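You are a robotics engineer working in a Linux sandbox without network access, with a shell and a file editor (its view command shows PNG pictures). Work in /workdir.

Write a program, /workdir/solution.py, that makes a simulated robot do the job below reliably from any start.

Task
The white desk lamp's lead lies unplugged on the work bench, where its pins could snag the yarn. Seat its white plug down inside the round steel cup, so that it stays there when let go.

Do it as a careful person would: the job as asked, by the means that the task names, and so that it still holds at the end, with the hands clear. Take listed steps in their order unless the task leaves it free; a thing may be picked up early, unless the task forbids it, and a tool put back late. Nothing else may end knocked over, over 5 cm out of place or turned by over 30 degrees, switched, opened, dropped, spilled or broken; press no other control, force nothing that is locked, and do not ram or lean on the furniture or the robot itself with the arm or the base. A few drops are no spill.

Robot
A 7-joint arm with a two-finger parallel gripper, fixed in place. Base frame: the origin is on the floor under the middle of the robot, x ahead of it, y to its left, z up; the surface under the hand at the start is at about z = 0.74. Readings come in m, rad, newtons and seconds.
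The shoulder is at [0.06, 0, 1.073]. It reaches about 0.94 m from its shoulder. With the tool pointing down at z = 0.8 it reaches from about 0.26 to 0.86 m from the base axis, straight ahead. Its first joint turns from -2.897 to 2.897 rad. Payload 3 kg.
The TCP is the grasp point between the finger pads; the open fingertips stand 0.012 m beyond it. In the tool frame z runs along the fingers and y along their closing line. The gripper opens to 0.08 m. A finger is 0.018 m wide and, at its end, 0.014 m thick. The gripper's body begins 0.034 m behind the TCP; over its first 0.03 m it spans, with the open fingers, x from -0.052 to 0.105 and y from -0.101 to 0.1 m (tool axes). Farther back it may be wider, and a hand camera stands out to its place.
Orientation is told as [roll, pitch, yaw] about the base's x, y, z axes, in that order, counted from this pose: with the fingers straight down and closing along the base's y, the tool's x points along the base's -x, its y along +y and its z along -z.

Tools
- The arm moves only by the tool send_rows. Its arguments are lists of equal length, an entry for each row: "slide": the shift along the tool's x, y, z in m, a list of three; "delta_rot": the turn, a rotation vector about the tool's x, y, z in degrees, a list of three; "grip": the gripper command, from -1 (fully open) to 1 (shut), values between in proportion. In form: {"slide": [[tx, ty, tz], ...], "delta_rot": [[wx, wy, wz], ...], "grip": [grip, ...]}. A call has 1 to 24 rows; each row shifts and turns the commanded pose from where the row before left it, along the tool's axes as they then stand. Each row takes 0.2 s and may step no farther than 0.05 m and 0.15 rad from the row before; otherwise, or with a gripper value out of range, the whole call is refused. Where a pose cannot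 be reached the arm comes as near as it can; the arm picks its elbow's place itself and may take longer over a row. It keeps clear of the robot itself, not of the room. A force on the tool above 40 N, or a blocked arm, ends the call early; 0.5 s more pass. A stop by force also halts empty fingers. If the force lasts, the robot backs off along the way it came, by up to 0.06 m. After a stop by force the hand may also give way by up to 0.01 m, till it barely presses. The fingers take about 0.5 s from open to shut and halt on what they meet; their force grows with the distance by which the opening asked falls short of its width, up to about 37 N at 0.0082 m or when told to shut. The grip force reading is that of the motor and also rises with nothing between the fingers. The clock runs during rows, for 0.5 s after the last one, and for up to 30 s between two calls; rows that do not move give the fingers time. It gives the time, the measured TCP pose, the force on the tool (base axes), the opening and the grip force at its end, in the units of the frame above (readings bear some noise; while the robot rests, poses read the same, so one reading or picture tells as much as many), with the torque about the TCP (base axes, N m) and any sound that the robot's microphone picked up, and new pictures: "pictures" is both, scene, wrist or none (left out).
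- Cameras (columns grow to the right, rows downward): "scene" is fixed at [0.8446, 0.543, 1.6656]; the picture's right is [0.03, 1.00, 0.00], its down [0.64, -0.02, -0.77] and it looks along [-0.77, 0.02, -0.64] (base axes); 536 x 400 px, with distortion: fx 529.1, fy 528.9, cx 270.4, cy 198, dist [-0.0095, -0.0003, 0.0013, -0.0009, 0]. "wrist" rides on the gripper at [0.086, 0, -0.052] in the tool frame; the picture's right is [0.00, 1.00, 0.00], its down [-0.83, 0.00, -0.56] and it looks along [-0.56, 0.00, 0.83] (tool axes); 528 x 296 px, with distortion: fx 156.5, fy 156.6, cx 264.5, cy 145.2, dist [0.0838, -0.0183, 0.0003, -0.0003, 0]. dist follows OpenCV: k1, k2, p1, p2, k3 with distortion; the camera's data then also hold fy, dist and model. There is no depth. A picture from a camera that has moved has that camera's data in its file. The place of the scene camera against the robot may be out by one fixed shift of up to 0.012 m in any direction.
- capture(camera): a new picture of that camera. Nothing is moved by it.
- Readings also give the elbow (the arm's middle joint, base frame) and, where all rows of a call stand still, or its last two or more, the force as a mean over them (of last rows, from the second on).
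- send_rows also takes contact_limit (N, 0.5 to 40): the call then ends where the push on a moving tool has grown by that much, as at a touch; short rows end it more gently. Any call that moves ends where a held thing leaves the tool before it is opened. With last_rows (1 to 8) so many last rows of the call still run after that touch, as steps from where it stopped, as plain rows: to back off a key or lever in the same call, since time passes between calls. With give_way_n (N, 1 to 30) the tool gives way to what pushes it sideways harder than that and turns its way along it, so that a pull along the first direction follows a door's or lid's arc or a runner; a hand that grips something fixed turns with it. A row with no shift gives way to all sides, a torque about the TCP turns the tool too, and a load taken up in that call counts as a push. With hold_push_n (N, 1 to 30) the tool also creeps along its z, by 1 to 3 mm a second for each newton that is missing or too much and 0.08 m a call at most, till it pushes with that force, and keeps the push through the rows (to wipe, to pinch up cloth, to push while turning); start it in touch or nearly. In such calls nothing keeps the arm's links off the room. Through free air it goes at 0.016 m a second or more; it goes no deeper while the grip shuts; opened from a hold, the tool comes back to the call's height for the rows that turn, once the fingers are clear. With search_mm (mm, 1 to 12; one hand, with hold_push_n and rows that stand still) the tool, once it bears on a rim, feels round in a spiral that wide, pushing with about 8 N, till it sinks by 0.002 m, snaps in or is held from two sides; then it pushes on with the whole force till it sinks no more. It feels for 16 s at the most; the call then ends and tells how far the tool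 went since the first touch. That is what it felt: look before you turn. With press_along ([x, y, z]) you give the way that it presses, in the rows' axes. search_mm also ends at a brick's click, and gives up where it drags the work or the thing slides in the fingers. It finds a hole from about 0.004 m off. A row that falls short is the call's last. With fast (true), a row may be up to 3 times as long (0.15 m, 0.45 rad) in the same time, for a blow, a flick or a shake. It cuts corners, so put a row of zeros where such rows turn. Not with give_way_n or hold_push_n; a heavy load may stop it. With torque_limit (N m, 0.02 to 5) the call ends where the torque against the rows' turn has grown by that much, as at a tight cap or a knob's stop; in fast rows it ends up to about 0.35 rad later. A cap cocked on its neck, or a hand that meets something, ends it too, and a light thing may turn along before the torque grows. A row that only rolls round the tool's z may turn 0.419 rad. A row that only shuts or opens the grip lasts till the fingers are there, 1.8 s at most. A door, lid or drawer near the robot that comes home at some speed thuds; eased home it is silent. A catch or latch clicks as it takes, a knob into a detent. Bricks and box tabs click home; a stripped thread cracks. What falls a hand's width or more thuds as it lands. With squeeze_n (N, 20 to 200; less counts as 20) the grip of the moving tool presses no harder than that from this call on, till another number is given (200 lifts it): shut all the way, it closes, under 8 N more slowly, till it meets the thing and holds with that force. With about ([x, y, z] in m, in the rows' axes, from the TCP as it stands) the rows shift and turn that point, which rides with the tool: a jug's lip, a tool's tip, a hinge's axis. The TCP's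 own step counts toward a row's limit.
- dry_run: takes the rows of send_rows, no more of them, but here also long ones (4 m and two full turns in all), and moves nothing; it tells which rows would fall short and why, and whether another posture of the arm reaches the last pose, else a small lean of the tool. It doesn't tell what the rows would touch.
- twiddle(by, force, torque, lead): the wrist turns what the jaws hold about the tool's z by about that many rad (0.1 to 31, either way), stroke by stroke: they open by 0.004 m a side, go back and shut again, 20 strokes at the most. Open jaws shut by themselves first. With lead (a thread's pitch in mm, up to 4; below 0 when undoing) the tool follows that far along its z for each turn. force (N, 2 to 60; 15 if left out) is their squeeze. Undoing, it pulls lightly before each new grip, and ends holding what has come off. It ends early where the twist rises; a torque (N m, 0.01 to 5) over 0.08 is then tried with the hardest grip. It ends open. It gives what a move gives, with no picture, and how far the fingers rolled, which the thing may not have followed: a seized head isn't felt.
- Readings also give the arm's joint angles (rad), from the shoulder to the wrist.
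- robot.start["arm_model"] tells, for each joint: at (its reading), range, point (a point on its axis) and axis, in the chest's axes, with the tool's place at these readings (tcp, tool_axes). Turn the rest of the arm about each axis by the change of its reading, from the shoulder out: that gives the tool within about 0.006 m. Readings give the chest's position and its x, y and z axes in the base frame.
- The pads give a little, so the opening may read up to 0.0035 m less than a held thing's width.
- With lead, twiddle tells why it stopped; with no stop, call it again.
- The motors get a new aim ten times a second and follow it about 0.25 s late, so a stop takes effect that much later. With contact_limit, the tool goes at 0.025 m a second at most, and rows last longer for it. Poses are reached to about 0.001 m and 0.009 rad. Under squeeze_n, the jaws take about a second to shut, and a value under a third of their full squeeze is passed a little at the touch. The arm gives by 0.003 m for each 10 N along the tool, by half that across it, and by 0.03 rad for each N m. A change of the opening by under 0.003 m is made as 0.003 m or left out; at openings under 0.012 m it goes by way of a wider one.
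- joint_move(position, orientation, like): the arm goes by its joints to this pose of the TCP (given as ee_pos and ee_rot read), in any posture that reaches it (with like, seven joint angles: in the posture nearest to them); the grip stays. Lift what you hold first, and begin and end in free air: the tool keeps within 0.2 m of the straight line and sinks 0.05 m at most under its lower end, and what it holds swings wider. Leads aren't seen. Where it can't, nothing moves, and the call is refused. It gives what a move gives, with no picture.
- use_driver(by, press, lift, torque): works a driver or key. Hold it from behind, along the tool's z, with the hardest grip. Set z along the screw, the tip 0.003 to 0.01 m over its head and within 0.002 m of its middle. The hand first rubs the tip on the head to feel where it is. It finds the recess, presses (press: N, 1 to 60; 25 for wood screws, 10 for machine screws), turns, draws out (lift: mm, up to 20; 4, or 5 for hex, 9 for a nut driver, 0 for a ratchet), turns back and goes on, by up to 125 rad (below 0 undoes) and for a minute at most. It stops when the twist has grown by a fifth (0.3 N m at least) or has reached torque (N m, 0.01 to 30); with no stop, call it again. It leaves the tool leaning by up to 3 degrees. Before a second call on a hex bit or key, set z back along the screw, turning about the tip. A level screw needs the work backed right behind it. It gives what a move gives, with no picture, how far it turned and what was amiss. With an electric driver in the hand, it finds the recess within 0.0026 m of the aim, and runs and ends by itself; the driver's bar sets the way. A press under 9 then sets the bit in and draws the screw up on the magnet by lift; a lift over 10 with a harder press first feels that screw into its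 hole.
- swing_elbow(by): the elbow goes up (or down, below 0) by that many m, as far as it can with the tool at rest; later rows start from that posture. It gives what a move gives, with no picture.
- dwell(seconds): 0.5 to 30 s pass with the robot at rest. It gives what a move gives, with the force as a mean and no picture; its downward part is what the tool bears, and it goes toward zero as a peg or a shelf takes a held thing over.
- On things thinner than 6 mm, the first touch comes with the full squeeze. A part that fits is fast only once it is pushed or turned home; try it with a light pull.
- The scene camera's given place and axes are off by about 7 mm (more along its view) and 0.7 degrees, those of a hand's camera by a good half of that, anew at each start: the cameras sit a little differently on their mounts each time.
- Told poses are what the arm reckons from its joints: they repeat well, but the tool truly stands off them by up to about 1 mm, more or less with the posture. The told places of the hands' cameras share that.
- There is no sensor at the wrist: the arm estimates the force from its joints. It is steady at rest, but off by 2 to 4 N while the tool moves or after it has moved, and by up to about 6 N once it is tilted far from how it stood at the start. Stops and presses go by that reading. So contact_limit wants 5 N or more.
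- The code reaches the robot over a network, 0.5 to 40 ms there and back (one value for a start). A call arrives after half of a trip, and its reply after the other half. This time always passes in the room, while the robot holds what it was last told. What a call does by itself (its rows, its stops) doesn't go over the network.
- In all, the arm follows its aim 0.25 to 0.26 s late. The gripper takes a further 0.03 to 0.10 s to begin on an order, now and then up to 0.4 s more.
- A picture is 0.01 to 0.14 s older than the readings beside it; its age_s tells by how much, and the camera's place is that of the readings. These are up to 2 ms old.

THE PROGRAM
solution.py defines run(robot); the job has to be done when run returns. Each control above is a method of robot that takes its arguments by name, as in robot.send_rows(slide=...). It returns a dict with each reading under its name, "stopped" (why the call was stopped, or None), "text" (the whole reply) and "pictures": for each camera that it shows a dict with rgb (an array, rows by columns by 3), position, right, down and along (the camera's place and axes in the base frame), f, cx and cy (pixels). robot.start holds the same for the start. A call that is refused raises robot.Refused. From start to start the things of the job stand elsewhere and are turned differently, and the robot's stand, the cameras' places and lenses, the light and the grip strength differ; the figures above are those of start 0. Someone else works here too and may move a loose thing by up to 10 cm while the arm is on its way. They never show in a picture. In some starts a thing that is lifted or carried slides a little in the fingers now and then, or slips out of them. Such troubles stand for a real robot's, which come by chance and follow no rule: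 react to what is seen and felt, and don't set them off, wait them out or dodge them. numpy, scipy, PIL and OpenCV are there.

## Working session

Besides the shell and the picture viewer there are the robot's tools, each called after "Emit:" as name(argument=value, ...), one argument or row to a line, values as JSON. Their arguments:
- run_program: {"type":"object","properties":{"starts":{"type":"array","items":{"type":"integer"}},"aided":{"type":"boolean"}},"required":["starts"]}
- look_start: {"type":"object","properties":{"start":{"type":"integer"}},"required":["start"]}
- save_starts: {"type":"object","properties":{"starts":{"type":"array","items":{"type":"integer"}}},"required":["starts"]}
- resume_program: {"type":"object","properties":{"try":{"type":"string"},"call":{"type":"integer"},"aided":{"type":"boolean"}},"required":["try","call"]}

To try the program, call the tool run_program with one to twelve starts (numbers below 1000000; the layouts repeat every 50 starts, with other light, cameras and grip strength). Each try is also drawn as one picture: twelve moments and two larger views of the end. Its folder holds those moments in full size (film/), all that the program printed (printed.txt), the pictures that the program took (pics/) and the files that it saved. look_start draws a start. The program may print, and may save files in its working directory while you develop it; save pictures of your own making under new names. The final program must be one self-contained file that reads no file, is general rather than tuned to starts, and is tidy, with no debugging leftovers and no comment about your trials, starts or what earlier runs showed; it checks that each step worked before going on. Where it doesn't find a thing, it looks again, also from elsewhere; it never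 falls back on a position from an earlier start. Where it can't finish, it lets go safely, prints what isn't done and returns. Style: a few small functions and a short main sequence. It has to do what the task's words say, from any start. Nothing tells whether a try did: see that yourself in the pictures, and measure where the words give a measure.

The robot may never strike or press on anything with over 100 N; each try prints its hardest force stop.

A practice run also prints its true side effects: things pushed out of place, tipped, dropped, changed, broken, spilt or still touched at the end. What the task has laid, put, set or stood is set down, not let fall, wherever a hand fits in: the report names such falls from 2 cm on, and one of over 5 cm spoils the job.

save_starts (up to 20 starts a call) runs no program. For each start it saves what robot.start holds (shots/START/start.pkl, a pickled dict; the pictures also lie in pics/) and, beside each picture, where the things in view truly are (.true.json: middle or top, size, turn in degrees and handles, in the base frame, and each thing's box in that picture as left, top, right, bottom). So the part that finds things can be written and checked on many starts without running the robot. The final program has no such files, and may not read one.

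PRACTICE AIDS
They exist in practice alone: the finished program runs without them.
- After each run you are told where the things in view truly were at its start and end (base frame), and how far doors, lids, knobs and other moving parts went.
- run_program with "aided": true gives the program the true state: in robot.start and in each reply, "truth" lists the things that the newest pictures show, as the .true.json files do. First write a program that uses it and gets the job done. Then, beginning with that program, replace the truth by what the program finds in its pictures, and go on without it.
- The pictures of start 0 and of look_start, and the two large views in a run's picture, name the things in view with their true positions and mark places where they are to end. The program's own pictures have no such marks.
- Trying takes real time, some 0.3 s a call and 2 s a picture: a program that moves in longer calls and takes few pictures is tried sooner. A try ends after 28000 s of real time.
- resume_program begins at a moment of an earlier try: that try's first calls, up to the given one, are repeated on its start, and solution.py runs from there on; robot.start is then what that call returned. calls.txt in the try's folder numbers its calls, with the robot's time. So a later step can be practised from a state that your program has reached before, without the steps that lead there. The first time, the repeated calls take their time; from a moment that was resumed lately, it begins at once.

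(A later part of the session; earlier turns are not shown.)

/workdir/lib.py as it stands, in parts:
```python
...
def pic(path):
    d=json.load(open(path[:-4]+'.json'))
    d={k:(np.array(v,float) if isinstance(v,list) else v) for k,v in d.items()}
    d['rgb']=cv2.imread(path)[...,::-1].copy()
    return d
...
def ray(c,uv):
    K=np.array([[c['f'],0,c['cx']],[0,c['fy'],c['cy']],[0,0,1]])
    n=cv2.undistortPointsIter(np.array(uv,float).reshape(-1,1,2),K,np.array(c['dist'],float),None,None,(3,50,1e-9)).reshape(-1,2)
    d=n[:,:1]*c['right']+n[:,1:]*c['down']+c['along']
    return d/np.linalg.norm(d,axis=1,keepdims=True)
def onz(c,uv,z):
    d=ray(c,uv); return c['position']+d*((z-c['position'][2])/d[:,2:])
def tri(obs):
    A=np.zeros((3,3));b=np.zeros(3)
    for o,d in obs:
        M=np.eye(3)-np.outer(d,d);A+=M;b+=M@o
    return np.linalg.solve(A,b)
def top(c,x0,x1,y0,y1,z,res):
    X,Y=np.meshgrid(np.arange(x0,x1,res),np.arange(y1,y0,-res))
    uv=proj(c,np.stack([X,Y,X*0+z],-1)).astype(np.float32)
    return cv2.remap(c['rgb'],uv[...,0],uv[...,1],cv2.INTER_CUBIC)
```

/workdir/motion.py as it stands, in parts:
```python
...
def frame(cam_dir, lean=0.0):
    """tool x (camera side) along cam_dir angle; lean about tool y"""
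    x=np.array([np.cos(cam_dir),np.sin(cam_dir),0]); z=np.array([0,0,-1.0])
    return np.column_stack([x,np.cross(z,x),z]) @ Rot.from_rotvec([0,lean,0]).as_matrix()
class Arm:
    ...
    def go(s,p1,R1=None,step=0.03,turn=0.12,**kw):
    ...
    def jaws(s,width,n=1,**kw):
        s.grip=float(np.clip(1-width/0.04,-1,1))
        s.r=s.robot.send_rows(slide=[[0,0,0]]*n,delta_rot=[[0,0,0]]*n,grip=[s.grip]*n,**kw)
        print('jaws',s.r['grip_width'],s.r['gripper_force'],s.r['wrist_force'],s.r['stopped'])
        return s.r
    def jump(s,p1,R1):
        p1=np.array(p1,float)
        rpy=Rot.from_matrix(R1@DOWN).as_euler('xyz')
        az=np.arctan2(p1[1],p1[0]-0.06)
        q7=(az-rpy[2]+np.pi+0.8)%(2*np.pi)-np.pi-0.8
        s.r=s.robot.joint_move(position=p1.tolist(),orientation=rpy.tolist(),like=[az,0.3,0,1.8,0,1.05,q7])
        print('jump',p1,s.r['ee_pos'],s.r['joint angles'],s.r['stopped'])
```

View /workdir/tmp/z.png

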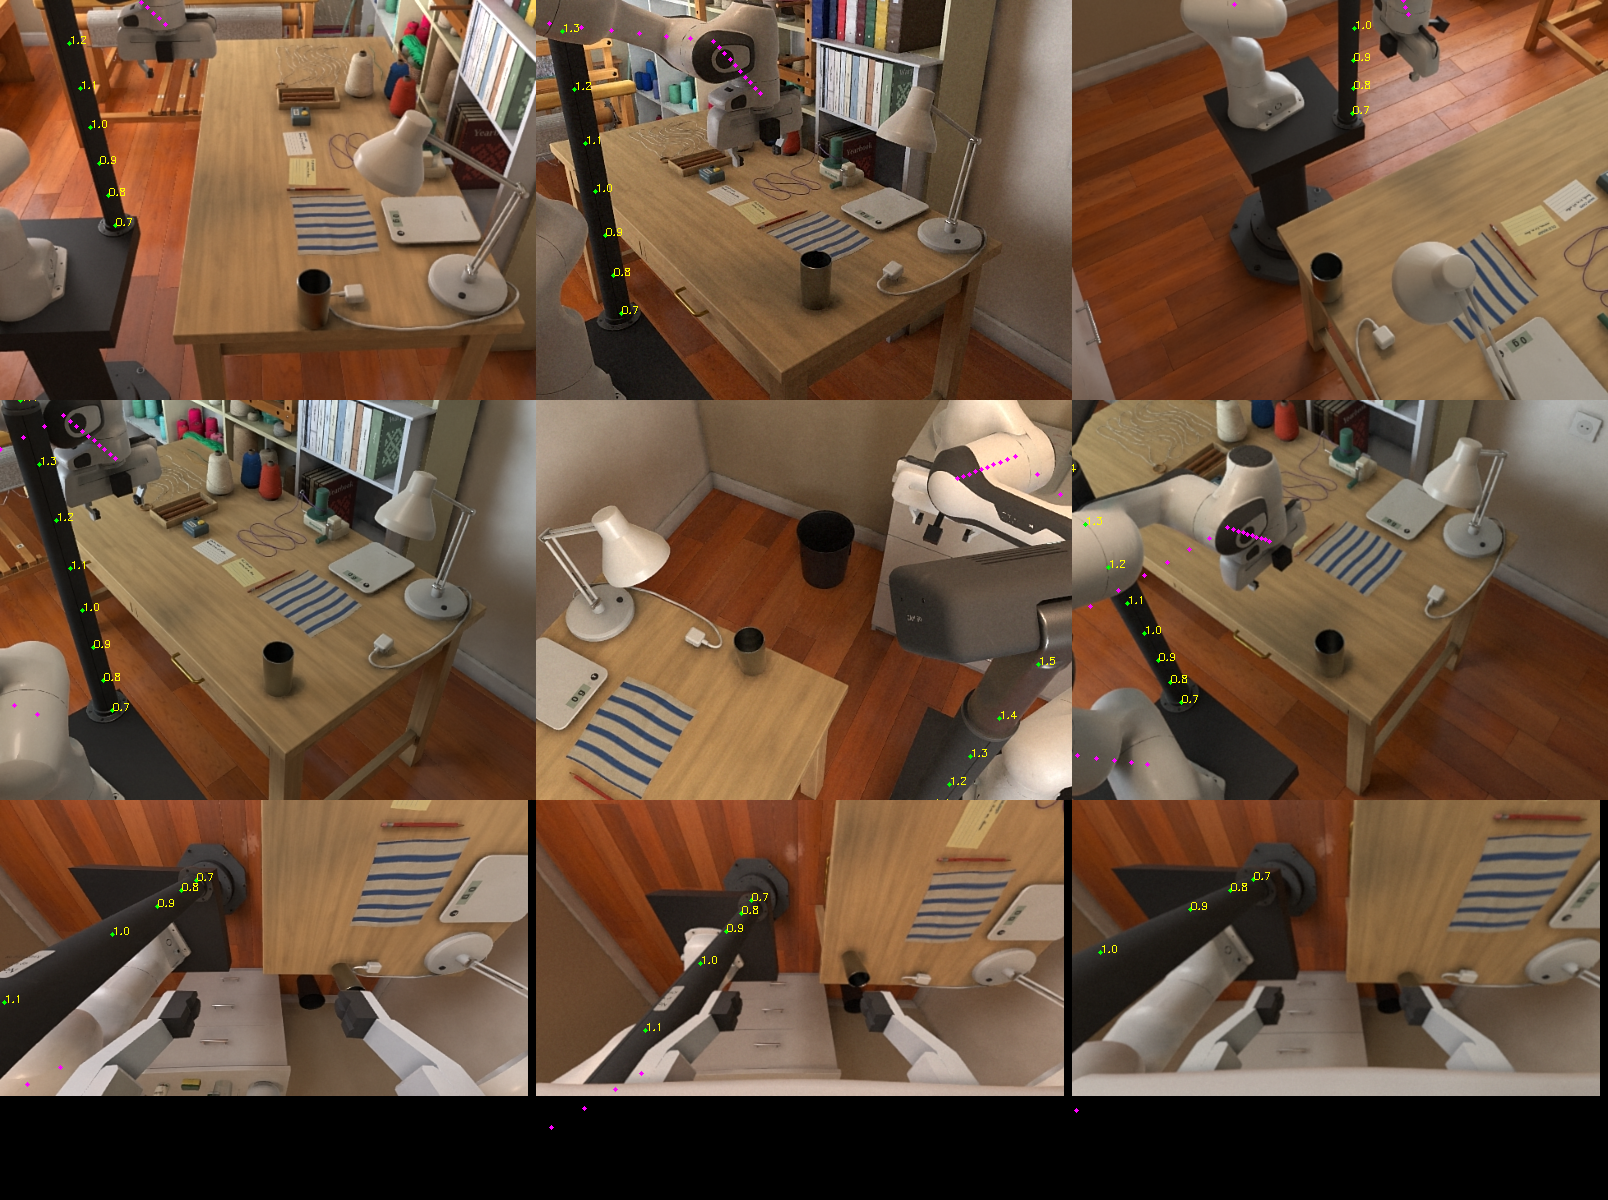

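Emit:
run_program(
  starts=[28],
  aided=true,
)

```text
start 28: the program ran to its end; ended at 16 s after 10 calls; force stops 0; side effects: none; picture: runs/007_start28/film.png
truly, at the start (base frame, m): desk lamp plug middle [0.11, 0.784, 0.761], turned 2.0 degrees; steel cup top [0.023, 0.482, 0.744], turned 144.0 degrees; steel cup middle [0.023, 0.482, 0.798], turned 144.0 degrees
truly, at the end (base frame, m): desk lamp plug middle [0.11, 0.784, 0.761], turned 2.0 degrees; steel cup middle [0.023, 0.482, 0.798], turned 144.0 degrees; woven sample middle [-0.148, 0.777, 0.741], its own corners [[-0.256, 0.671, 0.742], [-0.039, 0.676, 0.741], [-0.043, 0.876, 0.741], [-0.26, 0.871, 0.741]], 100% lying open; desk lamp cord middle [0.155, 0.94, 0.745]; desk lamp middle [0.07, 0.951, 0.968], turned 0.0 degrees
truly, parts that move: yarn scale tare button slides from 0 (shut) to 2 (open) mm: -0 at the start, -0 to -0 on the way, -0 at the end; desk lamp switch slides from 0 (shut) to 2 (open) mm: -0 at the start, -0 to -0 on the way, -0 at the end
go [0.1212 0.4642 1.111 ] err [-0.0006 -0.0006  0.0003] 0.002 F [0.2, 0.1, -0.8] w 0.0799 q [1.37, -0.271, 0.065, 2.26, 0.017, 1.15, 1.428]
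jump [0.12116784 0.46419494 1.111     ] [0.1208, 0.4638, 1.1115] [1.491, -0.267, -0.047, 2.257, -0.01, 1.155, -0.157] None
go [0.1142 0.6641 0.891 ] err [0.0011 0.0007 0.0002] 0.003 F [1.1, -0.4, -0.9] w 0.0799 q [1.473, 0.567, 0.016, 1.74, -0.012, 0.833, -0.108]
go [0.1117 0.734  0.811 ] err [-0.0003  0.0007  0.0006] 0.003 F [0.9, -0.2, -0.2] w 0.0799 q [1.482, 0.913, 0.026, 1.354, -0.026, 0.873, -0.089]
go [0.1417 0.7351 0.811 ] err [ 0.0007 -0.0008  0.0001] 0.006 F [-0.8, -0.9, -0.7] w 0.0799 q [1.246, 0.949, 0.291, 1.33, -0.307, 0.906, -1.567]
go [0.1417 0.7351 0.761 ] err [-0.0005  0.0003  0.0007] 0.005 F [0.6, -0.7, -1.2] w 0.0799 q [1.262, 1.052, 0.278, 1.274, -0.323, 0.862, -1.559]
go [0.1417 0.7351 0.811 ] err [ 0.0013 -0.0001 -0.0003] 0.007 F [0.3, 0.2, -1.1] w 0.0799 q [1.234, 0.956, 0.307, 1.321, -0.307, 0.911, -1.571]
go [0.117  0.5841 0.961 ] err [-0.0007 -0.0005 -0.001 ] 0.006 F [0.0, 0.8, -1.3] w 0.0799 q [1.372, 0.243, 0.106, 2.056, -0.035, 0.841, -0.103]
time_s: 16.3
ee_pos: [0.1163, 0.5836, 0.96]
ee_rot: [0.0, -0.003, 1.6]
wrist_force: [0.0, 0.8, -1.3]
ft_torque: [-0.08, 0.01, 0.07]
grip_width: 0.0799
gripper_force: 0.1
joint angles: [1.372, 0.243, 0.106, 2.056, -0.035, 0.841, -0.103]
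elbow: [0.0821, 0.1539, 1.36]
joints allow a turn about the tool's z of: [2.269, -3.665]
chest position: [0.0001, -0.0001, 1.073]
chest axes: [[1.0, 0.0, 0.0], [0.0, 1.0, 0.0], [0.0, 0.0, 1.0]]
```

```bash
cd /workdir; ls runs/007_start28/pics/*wrist.png; python3 -c "
import cv2,numpy as np,glob
f=sorted(glob.glob('runs/007_start28/pics/*wrist.png'))[1:]
ims=[cv2.resize(cv2.imread(x),None,fx=1.7,fy=1.7,interpolation=cv2.INTER_CUBIC) for x in f]
cv2.imwrite(f'tmp/z.png',np.vstack([np.hstack(ims[i:i+2]) for i in range(0,len(ims),2)]))
"
```

```text
runs/007_start28/pics/000_wrist.png
runs/007_start28/pics/003_wrist.png
runs/007_start28/pics/005_wrist.png
runs/007_start28/pics/006_wrist.png
runs/007_start28/pics/007_wrist.png
runs/007_start28/pics/008_wrist.png
runs/007_start28/pics/010_wrist.png
```

View /workdir/tmp/z.png

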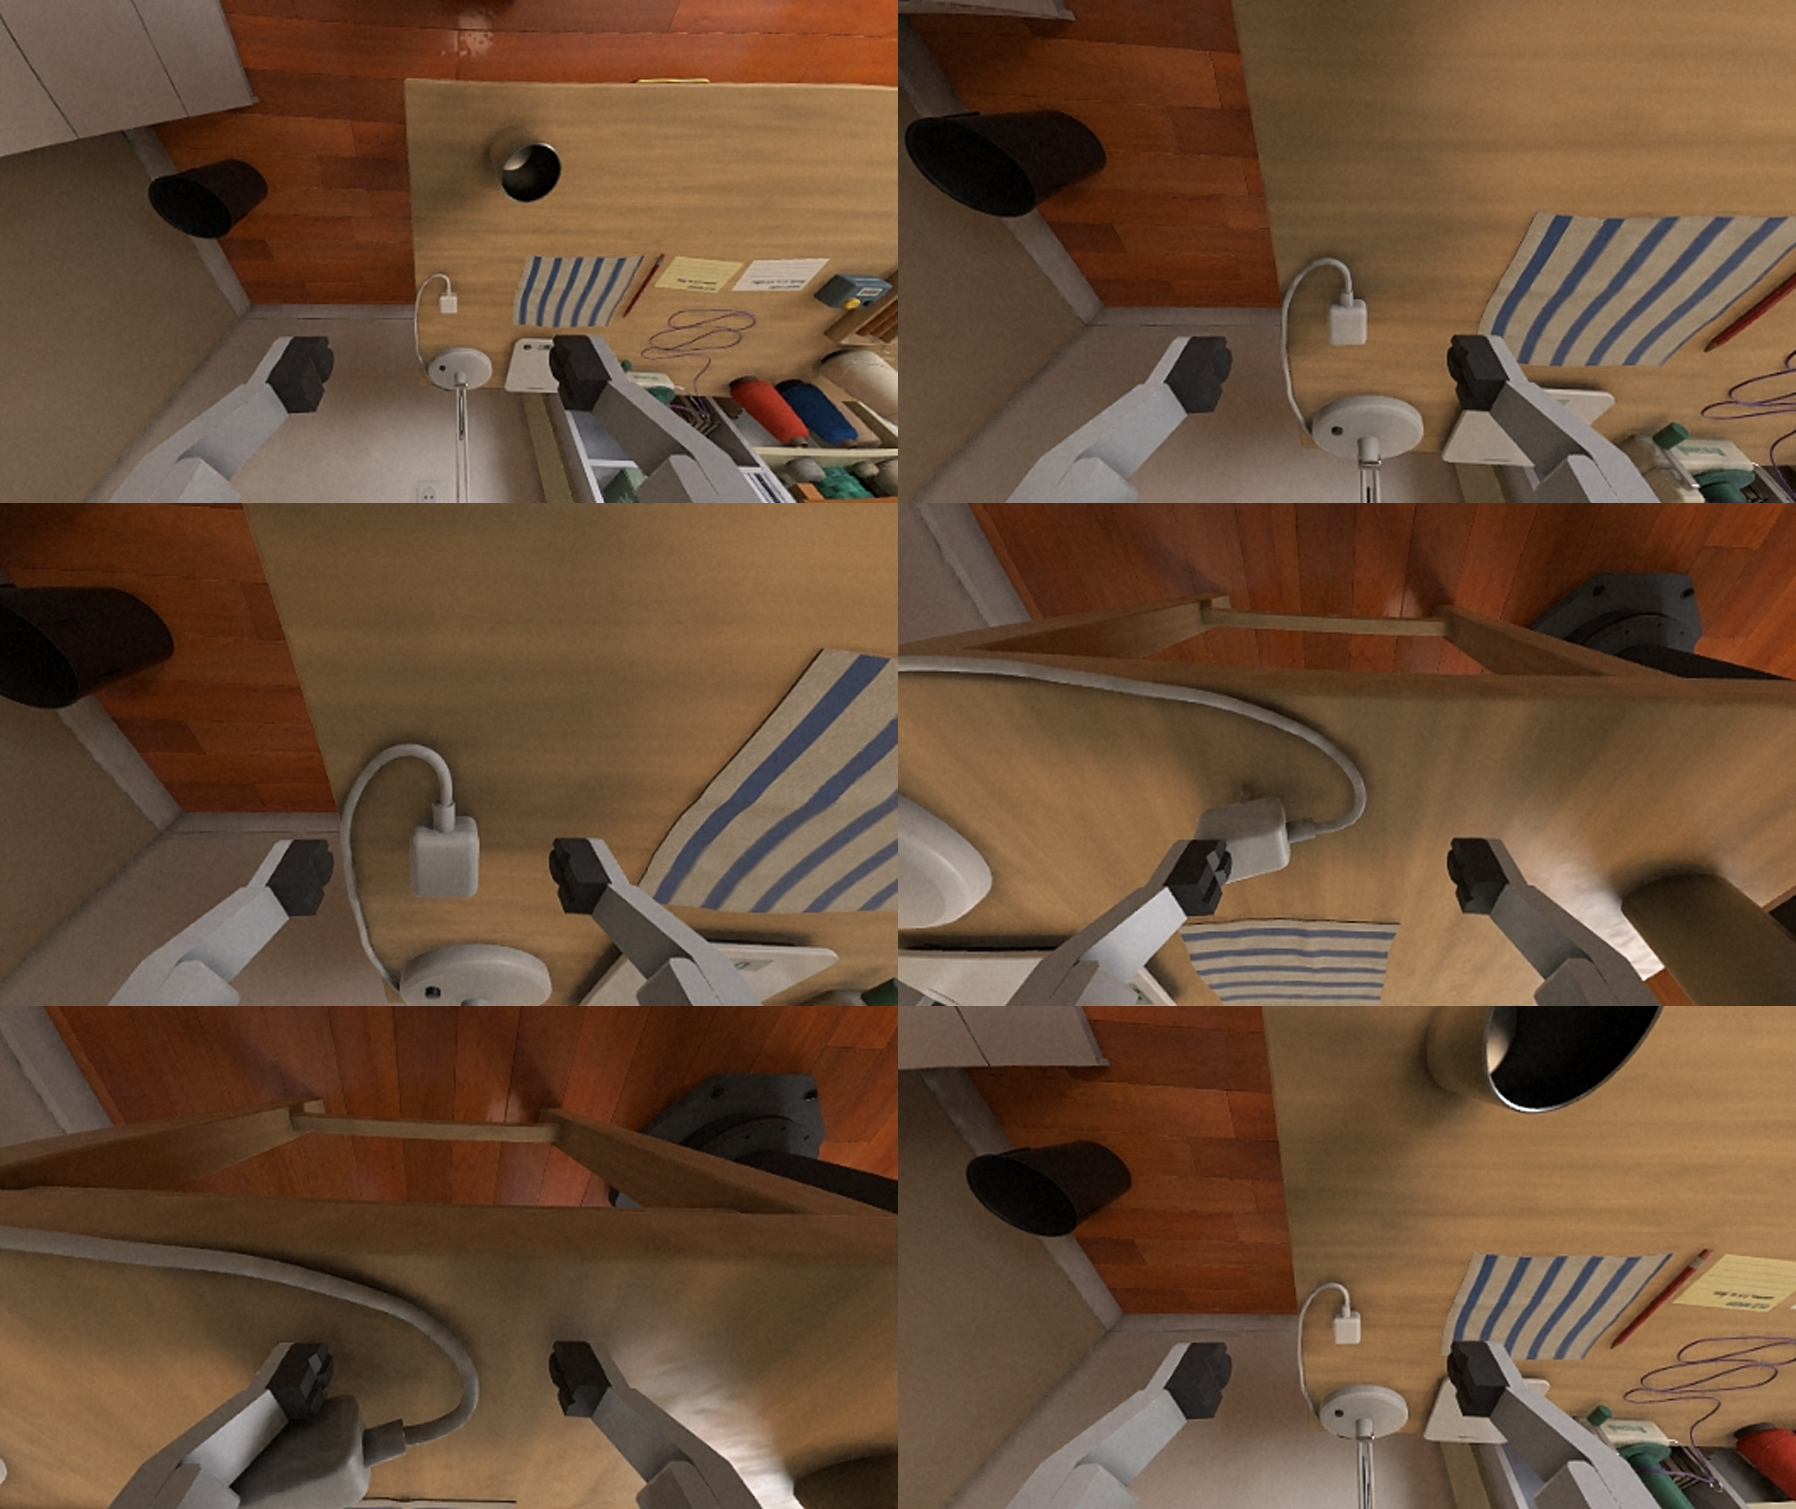

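```bash
cd /workdir; python3 -c "
from lib import *
R='runs/007_start28/pics/%03d_wrist.png'
C={k:pic(R%k) for k in (3,5,6,7,8,10)}
off={3:(0,0),5:(898,0),6:(0,503),7:(898,503),8:(0,1006),10:(898,1006)}
def px(k,p): return ((p[0]-off[k][0]+.5)/1.7-.5,(p[1]-off[k][1]+.5)/1.7-.5)
def T(d): return tri([(C[k]['position'],ray(C[k],px(k,p))[0]) for k,p in d.items()])
print('sleeve end',T({6:(445,806),7:(1313,829),8:(405,1437)}))
print('sleeve start',T({6:(444,828),7:(1288,832),8:(365,1446)}))
for p in [(445,806),(443,775),(432,757),(410,749),(385,755),(365,775),(347,830),(352,900),(375,965),(398,988)]:
  print(onz(C[6],[px(6,p)],0.744),onz(C[6],[px(6,p)],0.755))
for p in [(405,1437),(440,1432),(465,1410),(471,1385),(455,1345),(400,1303),(250,1265),(0,1238)]:
  print(onz(C[8],[px(8,p)],0.744),onz(C[8],[px(8,p)],0.755))
print('top',onz(C[6],[px(6,p) for p in [(415,838),(478,838),(478,897),(413,897)]],0.778))
"
```

```text
sleeve end [0.1135 0.7513 0.7671]
sleeve start [0.1139 0.7647 0.7699]
[[0.1141 0.773  0.744 ]] [[0.1142 0.7615 0.755 ]]
[[0.1158 0.7477 0.744 ]] [[0.1157 0.7386 0.755 ]]
[[0.1221 0.735  0.744 ]] [[0.1215 0.727  0.755 ]]
[[0.134 0.73  0.744]] [[0.1323 0.7225 0.755 ]]
[[0.1479 0.7344 0.744 ]] [[0.1448 0.7265 0.755 ]]
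[[0.1607 0.749  0.744 ]] [[0.1565 0.7397 0.755 ]]
[[0.1791 0.7969 0.744 ]] [[0.1732 0.7833 0.755 ]]
[[0.1897 0.8851 0.744 ]] [[0.1828 0.8633 0.755 ]]
[[0.1853 1.0178 0.744 ]] [[0.1788 0.9838 0.755 ]]
[[0.1648 1.0862 0.744 ]] [[0.1602 1.0459 0.755 ]]
[[0.056  0.7579 0.744 ]] [[0.083  0.7549 0.755 ]]
[[0.0619 0.7384 0.744 ]] [[0.0879 0.7385 0.755 ]]
[[0.085  0.7261 0.744 ]] [[0.1075 0.7281 0.755 ]]
[[0.1071 0.7247 0.744 ]] [[0.1261 0.7269 0.755 ]]
[[0.1354 0.7334 0.744 ]] [[0.1499 0.7343 0.755 ]]
[[0.1584 0.7544 0.744 ]] [[0.1694 0.7519 0.755 ]]
[[0.1742 0.7998 0.744 ]] [[0.1827 0.7902 0.755 ]]
[[0.1818 0.8626 0.744 ]] [[0.1891 0.8432 0.755 ]]
top [[0.1288 0.7602 0.778 ]
 [0.0974 0.7593 0.778 ]
 [0.0927 0.8135 0.778 ]
 [0.1319 0.8146 0.778 ]]
```

```bash
cd /workdir; cat > body.py <<'E'
def run(robot):
    a=Arm(robot)
    P=np.array([0.11,0.784,0.761]); up=np.array([0,0,1.])
    g=np.array([0.147,0.733,0.7535]); t=np.arctan2(0.02,0.025)
    R=frame(t-np.pi)
    R=frame(t)
    a.jump([0.12,0.55,1.05],frame(-np.pi/2))
    a.go([0.14,0.68,0.9],frame(t-np.pi))
    a.jaws(0.03)
    a.go(g+0.04*up,pictures='wrist')
    a.go(g,contact_limit=8,pictures='wrist')
    a.jaws(0,pictures='both')
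    a.go(g+[0,-0.01,0.05],step=0.015,pictures='both')
    a.go(g+[0,-0.03,0.12],step=0.015,pictures='both')
    a.go(g+[0,-0.05,0.17],step=0.015,pictures='both')
    for k in range(1,6):
        r=a.go(g+[-0.012*k,-0.05-0.04*k,0.17],contact_limit=6,pictures='both')
        if r['stopped']: break
    print(a.r['text'])
E
cat motion.py body.py > solution.py
cat > mont.py <<'E'
import cv2,numpy as np,glob,sys
run=glob.glob(f'/workdir/runs/{sys.argv[1]}_*')[0]; cam=sys.argv[2]; cols=int(sys.argv[3]); sc=float(sys.argv[4])
f=sorted(glob.glob(f'{run}/pics/*{cam}.png'))
if len(sys.argv)>5: f=eval('f'+sys.argv[5])
ims=[]
for x in f:
    im=cv2.imread(x)
    if len(sys.argv)>6:
        a,b,c,d=map(int,sys.argv[6].split(',')); im=im[b:d,a:c]
    im=cv2.resize(im,None,fx=sc,fy=sc,interpolation=cv2.INTER_CUBIC)
    cv2.putText(im,x.split('/')[-1][:3],(3,16),0,.55,(0,255,0),2); ims.append(im)
while len(ims)%cols: ims.append(ims[0]*0)
cv2.imwrite(f'/workdir/tmp/{cam}.png',np.vstack([np.hstack(ims[i:i+cols]) for i in range(0,len(ims),cols)]))
E
```

```text
(no output)
```

Emit:
run_program(
  starts=[20],
  aided=true,
)

```text
start 20: the program ran to its end; ended at 25 s after 14 calls; force stops 0; side effects: bench lamp cord is still touched; picture: runs/008_start20/film.png
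truly, at the start (base frame, m): desk lamp plug middle [0.11, 0.784, 0.761], turned 2.0 degrees; steel cup top [0.113, 0.568, 0.744], turned 88.0 degrees
truly, at the end (base frame, m): desk lamp plug middle [0.066, 0.482, 0.855], turned 49.0 degrees; steel cup top [0.109, 0.566, 0.744], turned 99.0 degrees; steel cup middle [0.109, 0.566, 0.798], turned 99.0 degrees; desk lamp cord middle [0.15, 0.67, 0.833]; woven sample middle [-0.148, 0.777, 0.741], its own corners [[-0.256, 0.671, 0.742], [-0.039, 0.676, 0.741], [-0.043, 0.876, 0.741], [-0.26, 0.871, 0.741]], 100% lying open; desk lamp switch middle [0.087, 0.891, 0.762], slid to -0.0 (shut 0.0, open 0.002)
truly, parts that move: yarn scale tare button slides from 0 (shut) to 2 (open) mm: -0 at the start, -0 to -0 on the way, -0 at the end; desk lamp switch slides from 0 (shut) to 2 (open) mm: -0 at the start, -0 to -0 on the way, -0 at the end
jump [0.12 0.55 1.05] [0.1197, 0.5503, 1.0495] [1.475, 0.04, -0.01, 2.077, -0.005, 1.028, -0.106] None
go [0.14 0.68 0.9 ] err [0.     0.0006 0.0005] 0.009 F [-0.6, -1.5, -0.1] w 0.0801 q [1.545, 0.606, -0.108, 1.653, 0.087, 0.885, 0.73]
jaws 0.0297 0.1 [-0.1, -0.9, -0.1] None
go [0.147  0.733  0.7935] err [0.0003 0.0001 0.0003] 0.0 F [1.9, -1.2, 1.8] w 0.0297 q [1.508, 0.955, -0.077, 1.33, 0.093, 0.859, 0.731]
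go [0.147  0.733  0.7535] err [ 0.0002 -0.0001  0.0001] 0.002 F [1.9, 0.1, 0.1] w 0.0297 q [1.503, 1.035, -0.07, 1.293, 0.093, 0.812, 0.733]
jaws 0.0049 44.5 [1.5, 0.5, 0.2] None
go [0.147  0.723  0.8035] err [-0.0004  0.0007  0.0002] 0.004 F [0.0, 5.9, -1.5] w 0.0049 q [1.504, 0.901, -0.07, 1.403, 0.084, 0.834, 0.73]
go [0.147  0.703  0.8735] err [ 0.0006 -0.0007 -0.0017] 0.004 F [-1.0, 2.8, -1.5] w 0.0049 q [1.531, 0.719, -0.105, 1.539, 0.098, 0.887, 0.717]
go [0.147  0.683  0.9235] err [-0.0004  0.0002  0.0012] 0.002 F [-0.5, 0.8, -0.6] w 0.0049 q [1.532, 0.581, -0.106, 1.627, 0.082, 0.935, 0.724]
go [0.135  0.643  0.9235] err [-0.0004  0.0001 -0.0001] 0.001 F [0.1, 1.5, -1.2] w 0.0049 q [1.546, 0.463, -0.103, 1.824, 0.07, 0.853, 0.737]
go [0.123  0.603  0.9235] err [ 0.0006  0.0005 -0.0004] 0.0 F [0.8, 2.5, -0.1] w 0.0049 q [1.557, 0.354, -0.098, 1.997, 0.058, 0.787, 0.754]
go [0.111  0.563  0.9235] err [-0.0002 -0.0003 -0.0003] 0.001 F [0.8, 3.3, -1.4] w 0.0049 q [1.567, 0.248, -0.089, 2.159, 0.044, 0.731, 0.777]
go [0.099  0.523  0.9235] err [-0.0001  0.0001  0.0004] 0.001 F [0.5, 1.2, -0.5] w 0.0049 q [1.573, 0.145, -0.077, 2.306, 0.028, 0.686, 0.803]
go [0.087  0.483  0.9235] err [ 0.0001 -0.0001 -0.0002] 0.0 F [1.0, 1.2, -0.4] w 0.0049 q [1.574, 0.044, -0.061, 2.447, 0.016, 0.648, 0.829]
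time_s: 24.8
ee_pos: [0.0871, 0.4829, 0.9233]
ee_rot: [0.009, 0.002, 0.672]
wrist_force: [1.0, 1.2, -0.4]
ft_torque: [0.34, -0.04, 0.16]
grip_width: 0.0049
gripper_force: 43.8
joint angles: [1.574, 0.044, -0.061, 2.447, 0.016, 0.648, 0.829]
elbow: [0.0652, 0.096, 1.3851]
joints allow a turn about the tool's z of: [1.222, -4.363]
chest position: [-0.0002, 0.0001, 1.0729]
chest axes: [[1.0, 0.0, 0.0], [0.0, 1.0, -0.0001], [0.0, 0.0001, 1.0]]
```

```bash
cd /workdir; python3 mont.py 008 wrist 4 0.9 "[1:]"; python3 mont.py 008 scene 3 1.3 "[1:]" 150,60,536,400
```

```text
(no output)
```

View /workdir/tmp/scene.png

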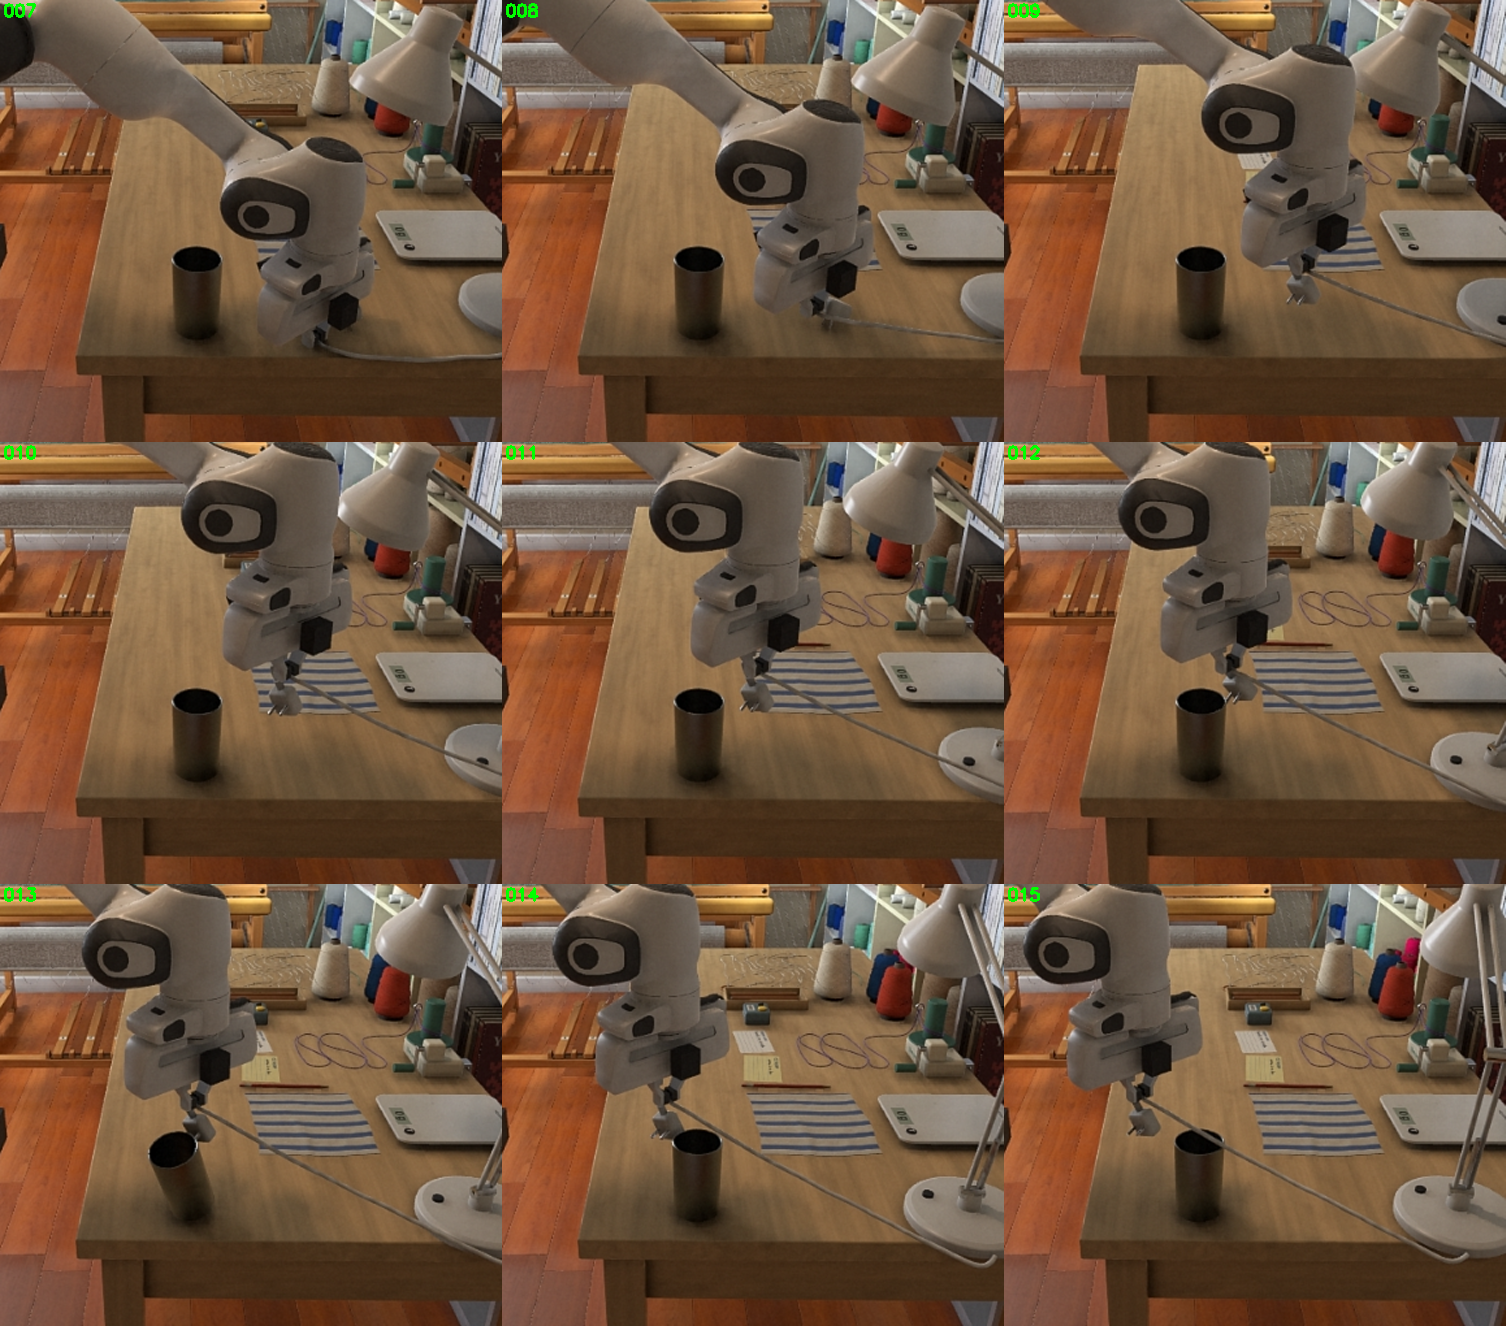

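View /workdir/tmp/wrist.png

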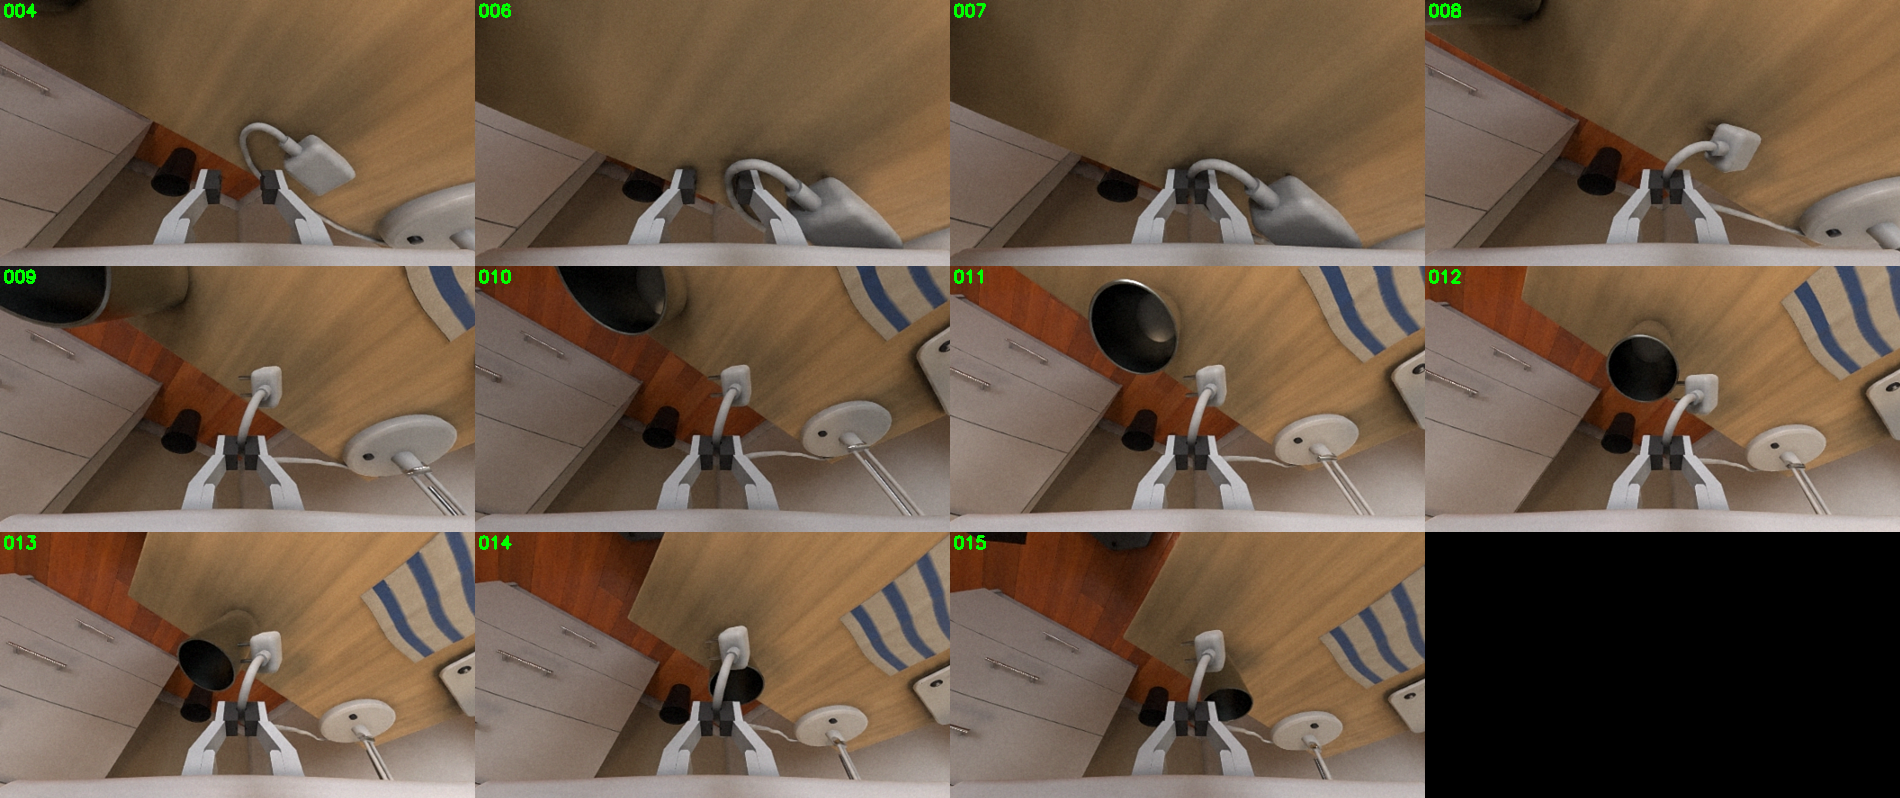

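```bash
cd /workdir; cat > body.py <<'E'
def run(robot):
    a=Arm(robot)
    C=np.array([0.113,0.568,0.855]); up=np.array([0,0,1.])
    R=frame(-np.pi/2)
    a.jump([0.12,0.55,1.05],R)
    a.go(C+0.1*up,pictures='wrist')
    a.go(C+0.03*up,pictures='wrist')
    a.go(C-0.015*up,contact_limit=8,pictures='wrist')
    a.jaws(0,pictures='both',squeeze_n=20)
    a.go(C-0.005*up,step=0.01,pictures='both')
    D=np.array([0.03,0.70,0.855])
    a.go(D-0.005*up,step=0.015,pictures='both')
    a.go(D-0.015*up,contact_limit=6)
    a.jaws(0.08,pictures='both')
    a.go(D+0.04*up)
    a.go([0.12,0.55,1.0],pictures='both')
E
cat motion.py body.py > solution.py
python3 -c "
from lib import *
import glob
ims=[]
for f in ['000_scene','015_scene','010_scene']:
  im=top(pic(f'runs/008_start20/pics/{f}.png'),-0.15,0.3,0.6,1.2,0.755,0.001)[...,::-1].copy(); ims.append(im)
for f in ['009_wrist','012_wrist','015_wrist']:
  im=top(pic(f'runs/008_start20/pics/{f}.png'),-0.15,0.3,0.6,1.2,0.755,0.001)[...,::-1].copy(); ims.append(im)
for im in ims:
  for k in range(7): cv2.putText(im,'%.1f'%(1.2-k*.1),(0,k*100),0,.4,(0,255,0)); cv2.line(im,(0,k*100),(450,k*100),(0,120,0)); cv2.line(im,(k*100+50,0),(k*100+50,600),(0,120,0))
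cv2.imwrite('tmp/z.png',np.vstack([np.hstack(ims[i:i+3]) for i in range(0,len(ims),3)]))
"
```

```text
(no output)
```

View /workdir/tmp/z.png

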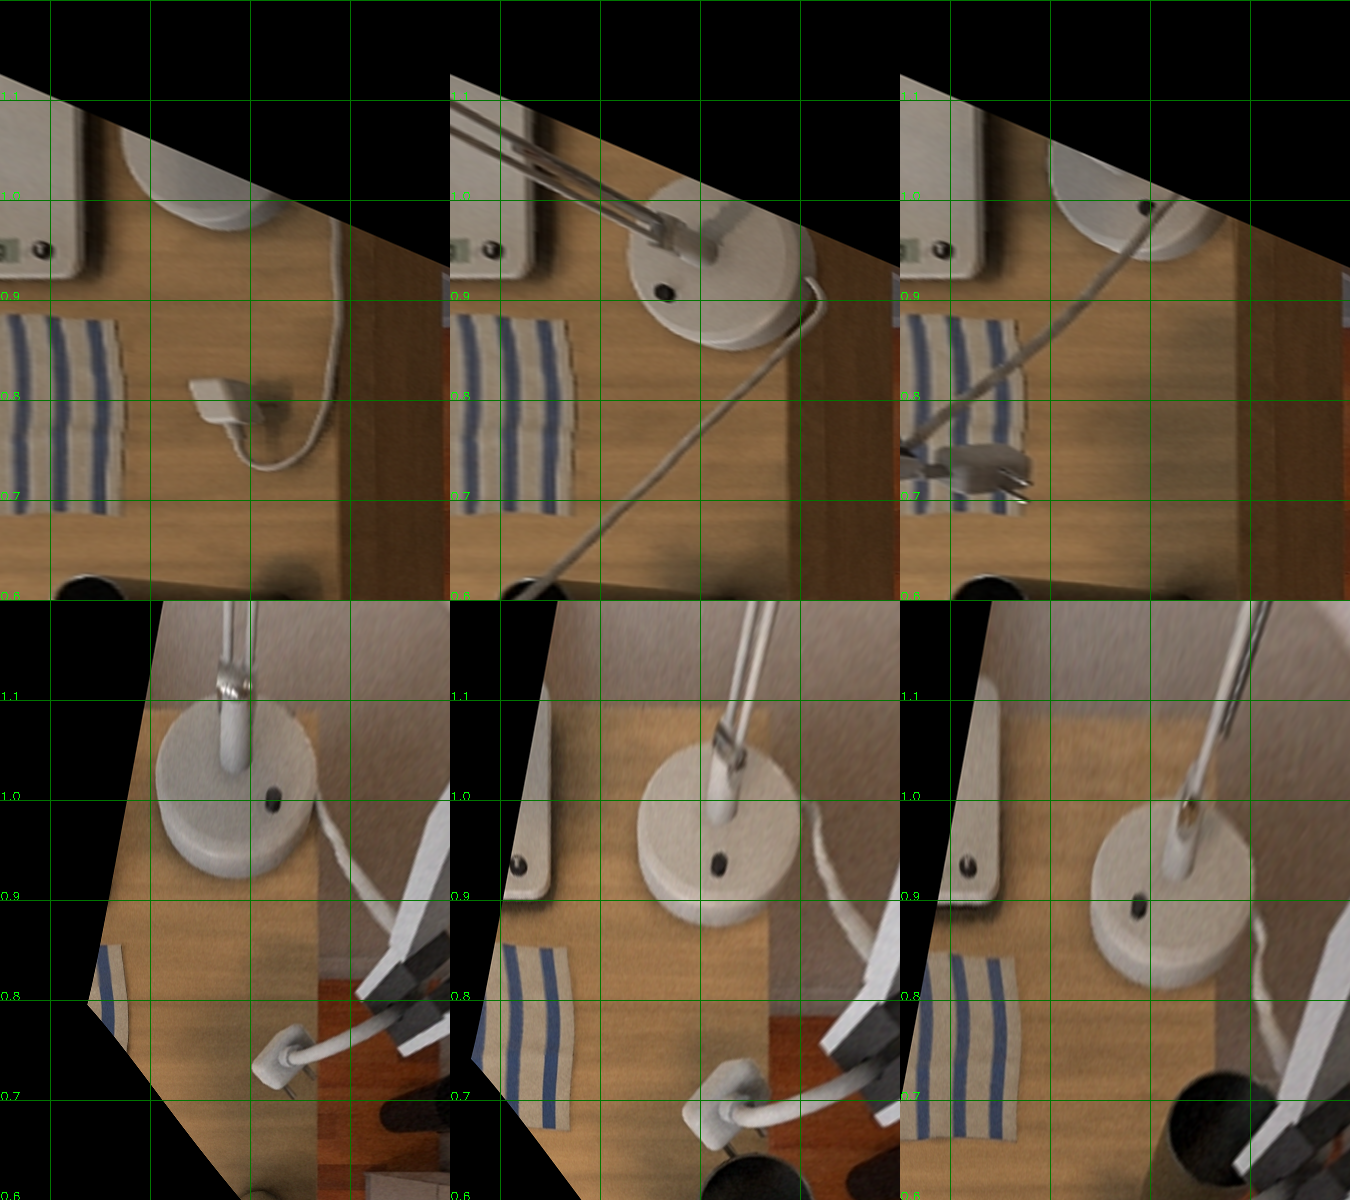

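Emit:
run_program(
  starts=[20],
  aided=true,
)

```text
start 20: the program ran to its end; ended at 17 s after 11 calls; force stops 0; side effects: steel cup was pushed out of place; picture: runs/009_start20/film.png
truly, at the start (base frame, m): desk lamp plug middle [0.11, 0.784, 0.761], turned 2.0 degrees; steel cup top [0.113, 0.568, 0.744], turned 88.0 degrees
truly, at the end (base frame, m): desk lamp plug middle [0.11, 0.784, 0.761], turned 2.0 degrees; steel cup top [0.03, 0.7, 0.744], turned 88.0 degrees; steel cup middle [0.03, 0.7, 0.798], turned 88.0 degrees; woven sample middle [-0.148, 0.777, 0.741], its own corners [[-0.256, 0.671, 0.742], [-0.039, 0.676, 0.741], [-0.043, 0.876, 0.741], [-0.26, 0.871, 0.741]], 100% lying open
truly, parts that move: yarn scale tare button slides from 0 (shut) to 2 (open) mm: -0 at the start, -0 to -0 on the way, -0 at the end; desk lamp switch slides from 0 (shut) to 2 (open) mm: -0 at the start, -0 to -0 on the way, -0 at the end
jump [0.12 0.55 1.05] [0.1197, 0.5503, 1.0495] [1.475, 0.04, -0.01, 2.077, -0.005, 1.028, -0.106] None
go [0.113 0.568 0.955] err [-0.0006  0.0001 -0.0001] 0.005 F [-0.9, -1.3, -0.3] w 0.0801 q [1.461, 0.209, 0.019, 2.115, -0.009, 0.82, -0.082]
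go [0.113 0.568 0.885] err [0.0009 0.0005 0.0008] 0.001 F [-0.3, 0.1, 1.2] w 0.0801 q [1.494, 0.335, -0.017, 2.142, 0.005, 0.668, -0.094]
go [0.113 0.568 0.84 ] err [-0.0004  0.0003 -0.0001] 0.002 F [1.0, -1.1, 2.6] w 0.0801 q [1.485, 0.429, -0.007, 2.142, 0.0, 0.572, -0.089]
jaws 0.0683 17.7 [1.1, -1.0, 2.5] None
go [0.113 0.568 0.85 ] err [-0.0003 -0.0003 -0.0004] 0.0 F [1.1, 0.4, 0.1] w 0.0683 q [1.484, 0.407, -0.005, 2.147, -0.002, 0.592, -0.087]
go [0.03 0.7  0.85] err [ 0.0004 -0.0009  0.0009] 0.006 F [0.4, -1.5, -1.8] w 0.0683 q [1.606, 0.726, 0.01, 1.581, -0.014, 0.833, 0.052]
go [0.03 0.7  0.84] err [0.     0.0004 0.0001] 0.002 F [-0.7, -0.7, 1.0] w 0.0683 q [1.604, 0.747, 0.012, 1.574, -0.014, 0.817, 0.054]
jaws 0.0801 0.0 [-1.4, -0.8, 0.5] None
go [0.03  0.7   0.895] err [-0.0001 -0.0001 -0.0008] 0.0 F [-0.5, -0.6, 0.9] w 0.0801 q [1.597, 0.66, 0.021, 1.574, -0.021, 0.906, 0.058]
go [0.12 0.55 1.  ] err [ 0.0017 -0.0002 -0.0003] 0.002 F [0.3, -0.9, 0.8] w 0.0801 q [1.452, 0.094, 0.009, 2.145, -0.003, 0.897, -0.108]
```

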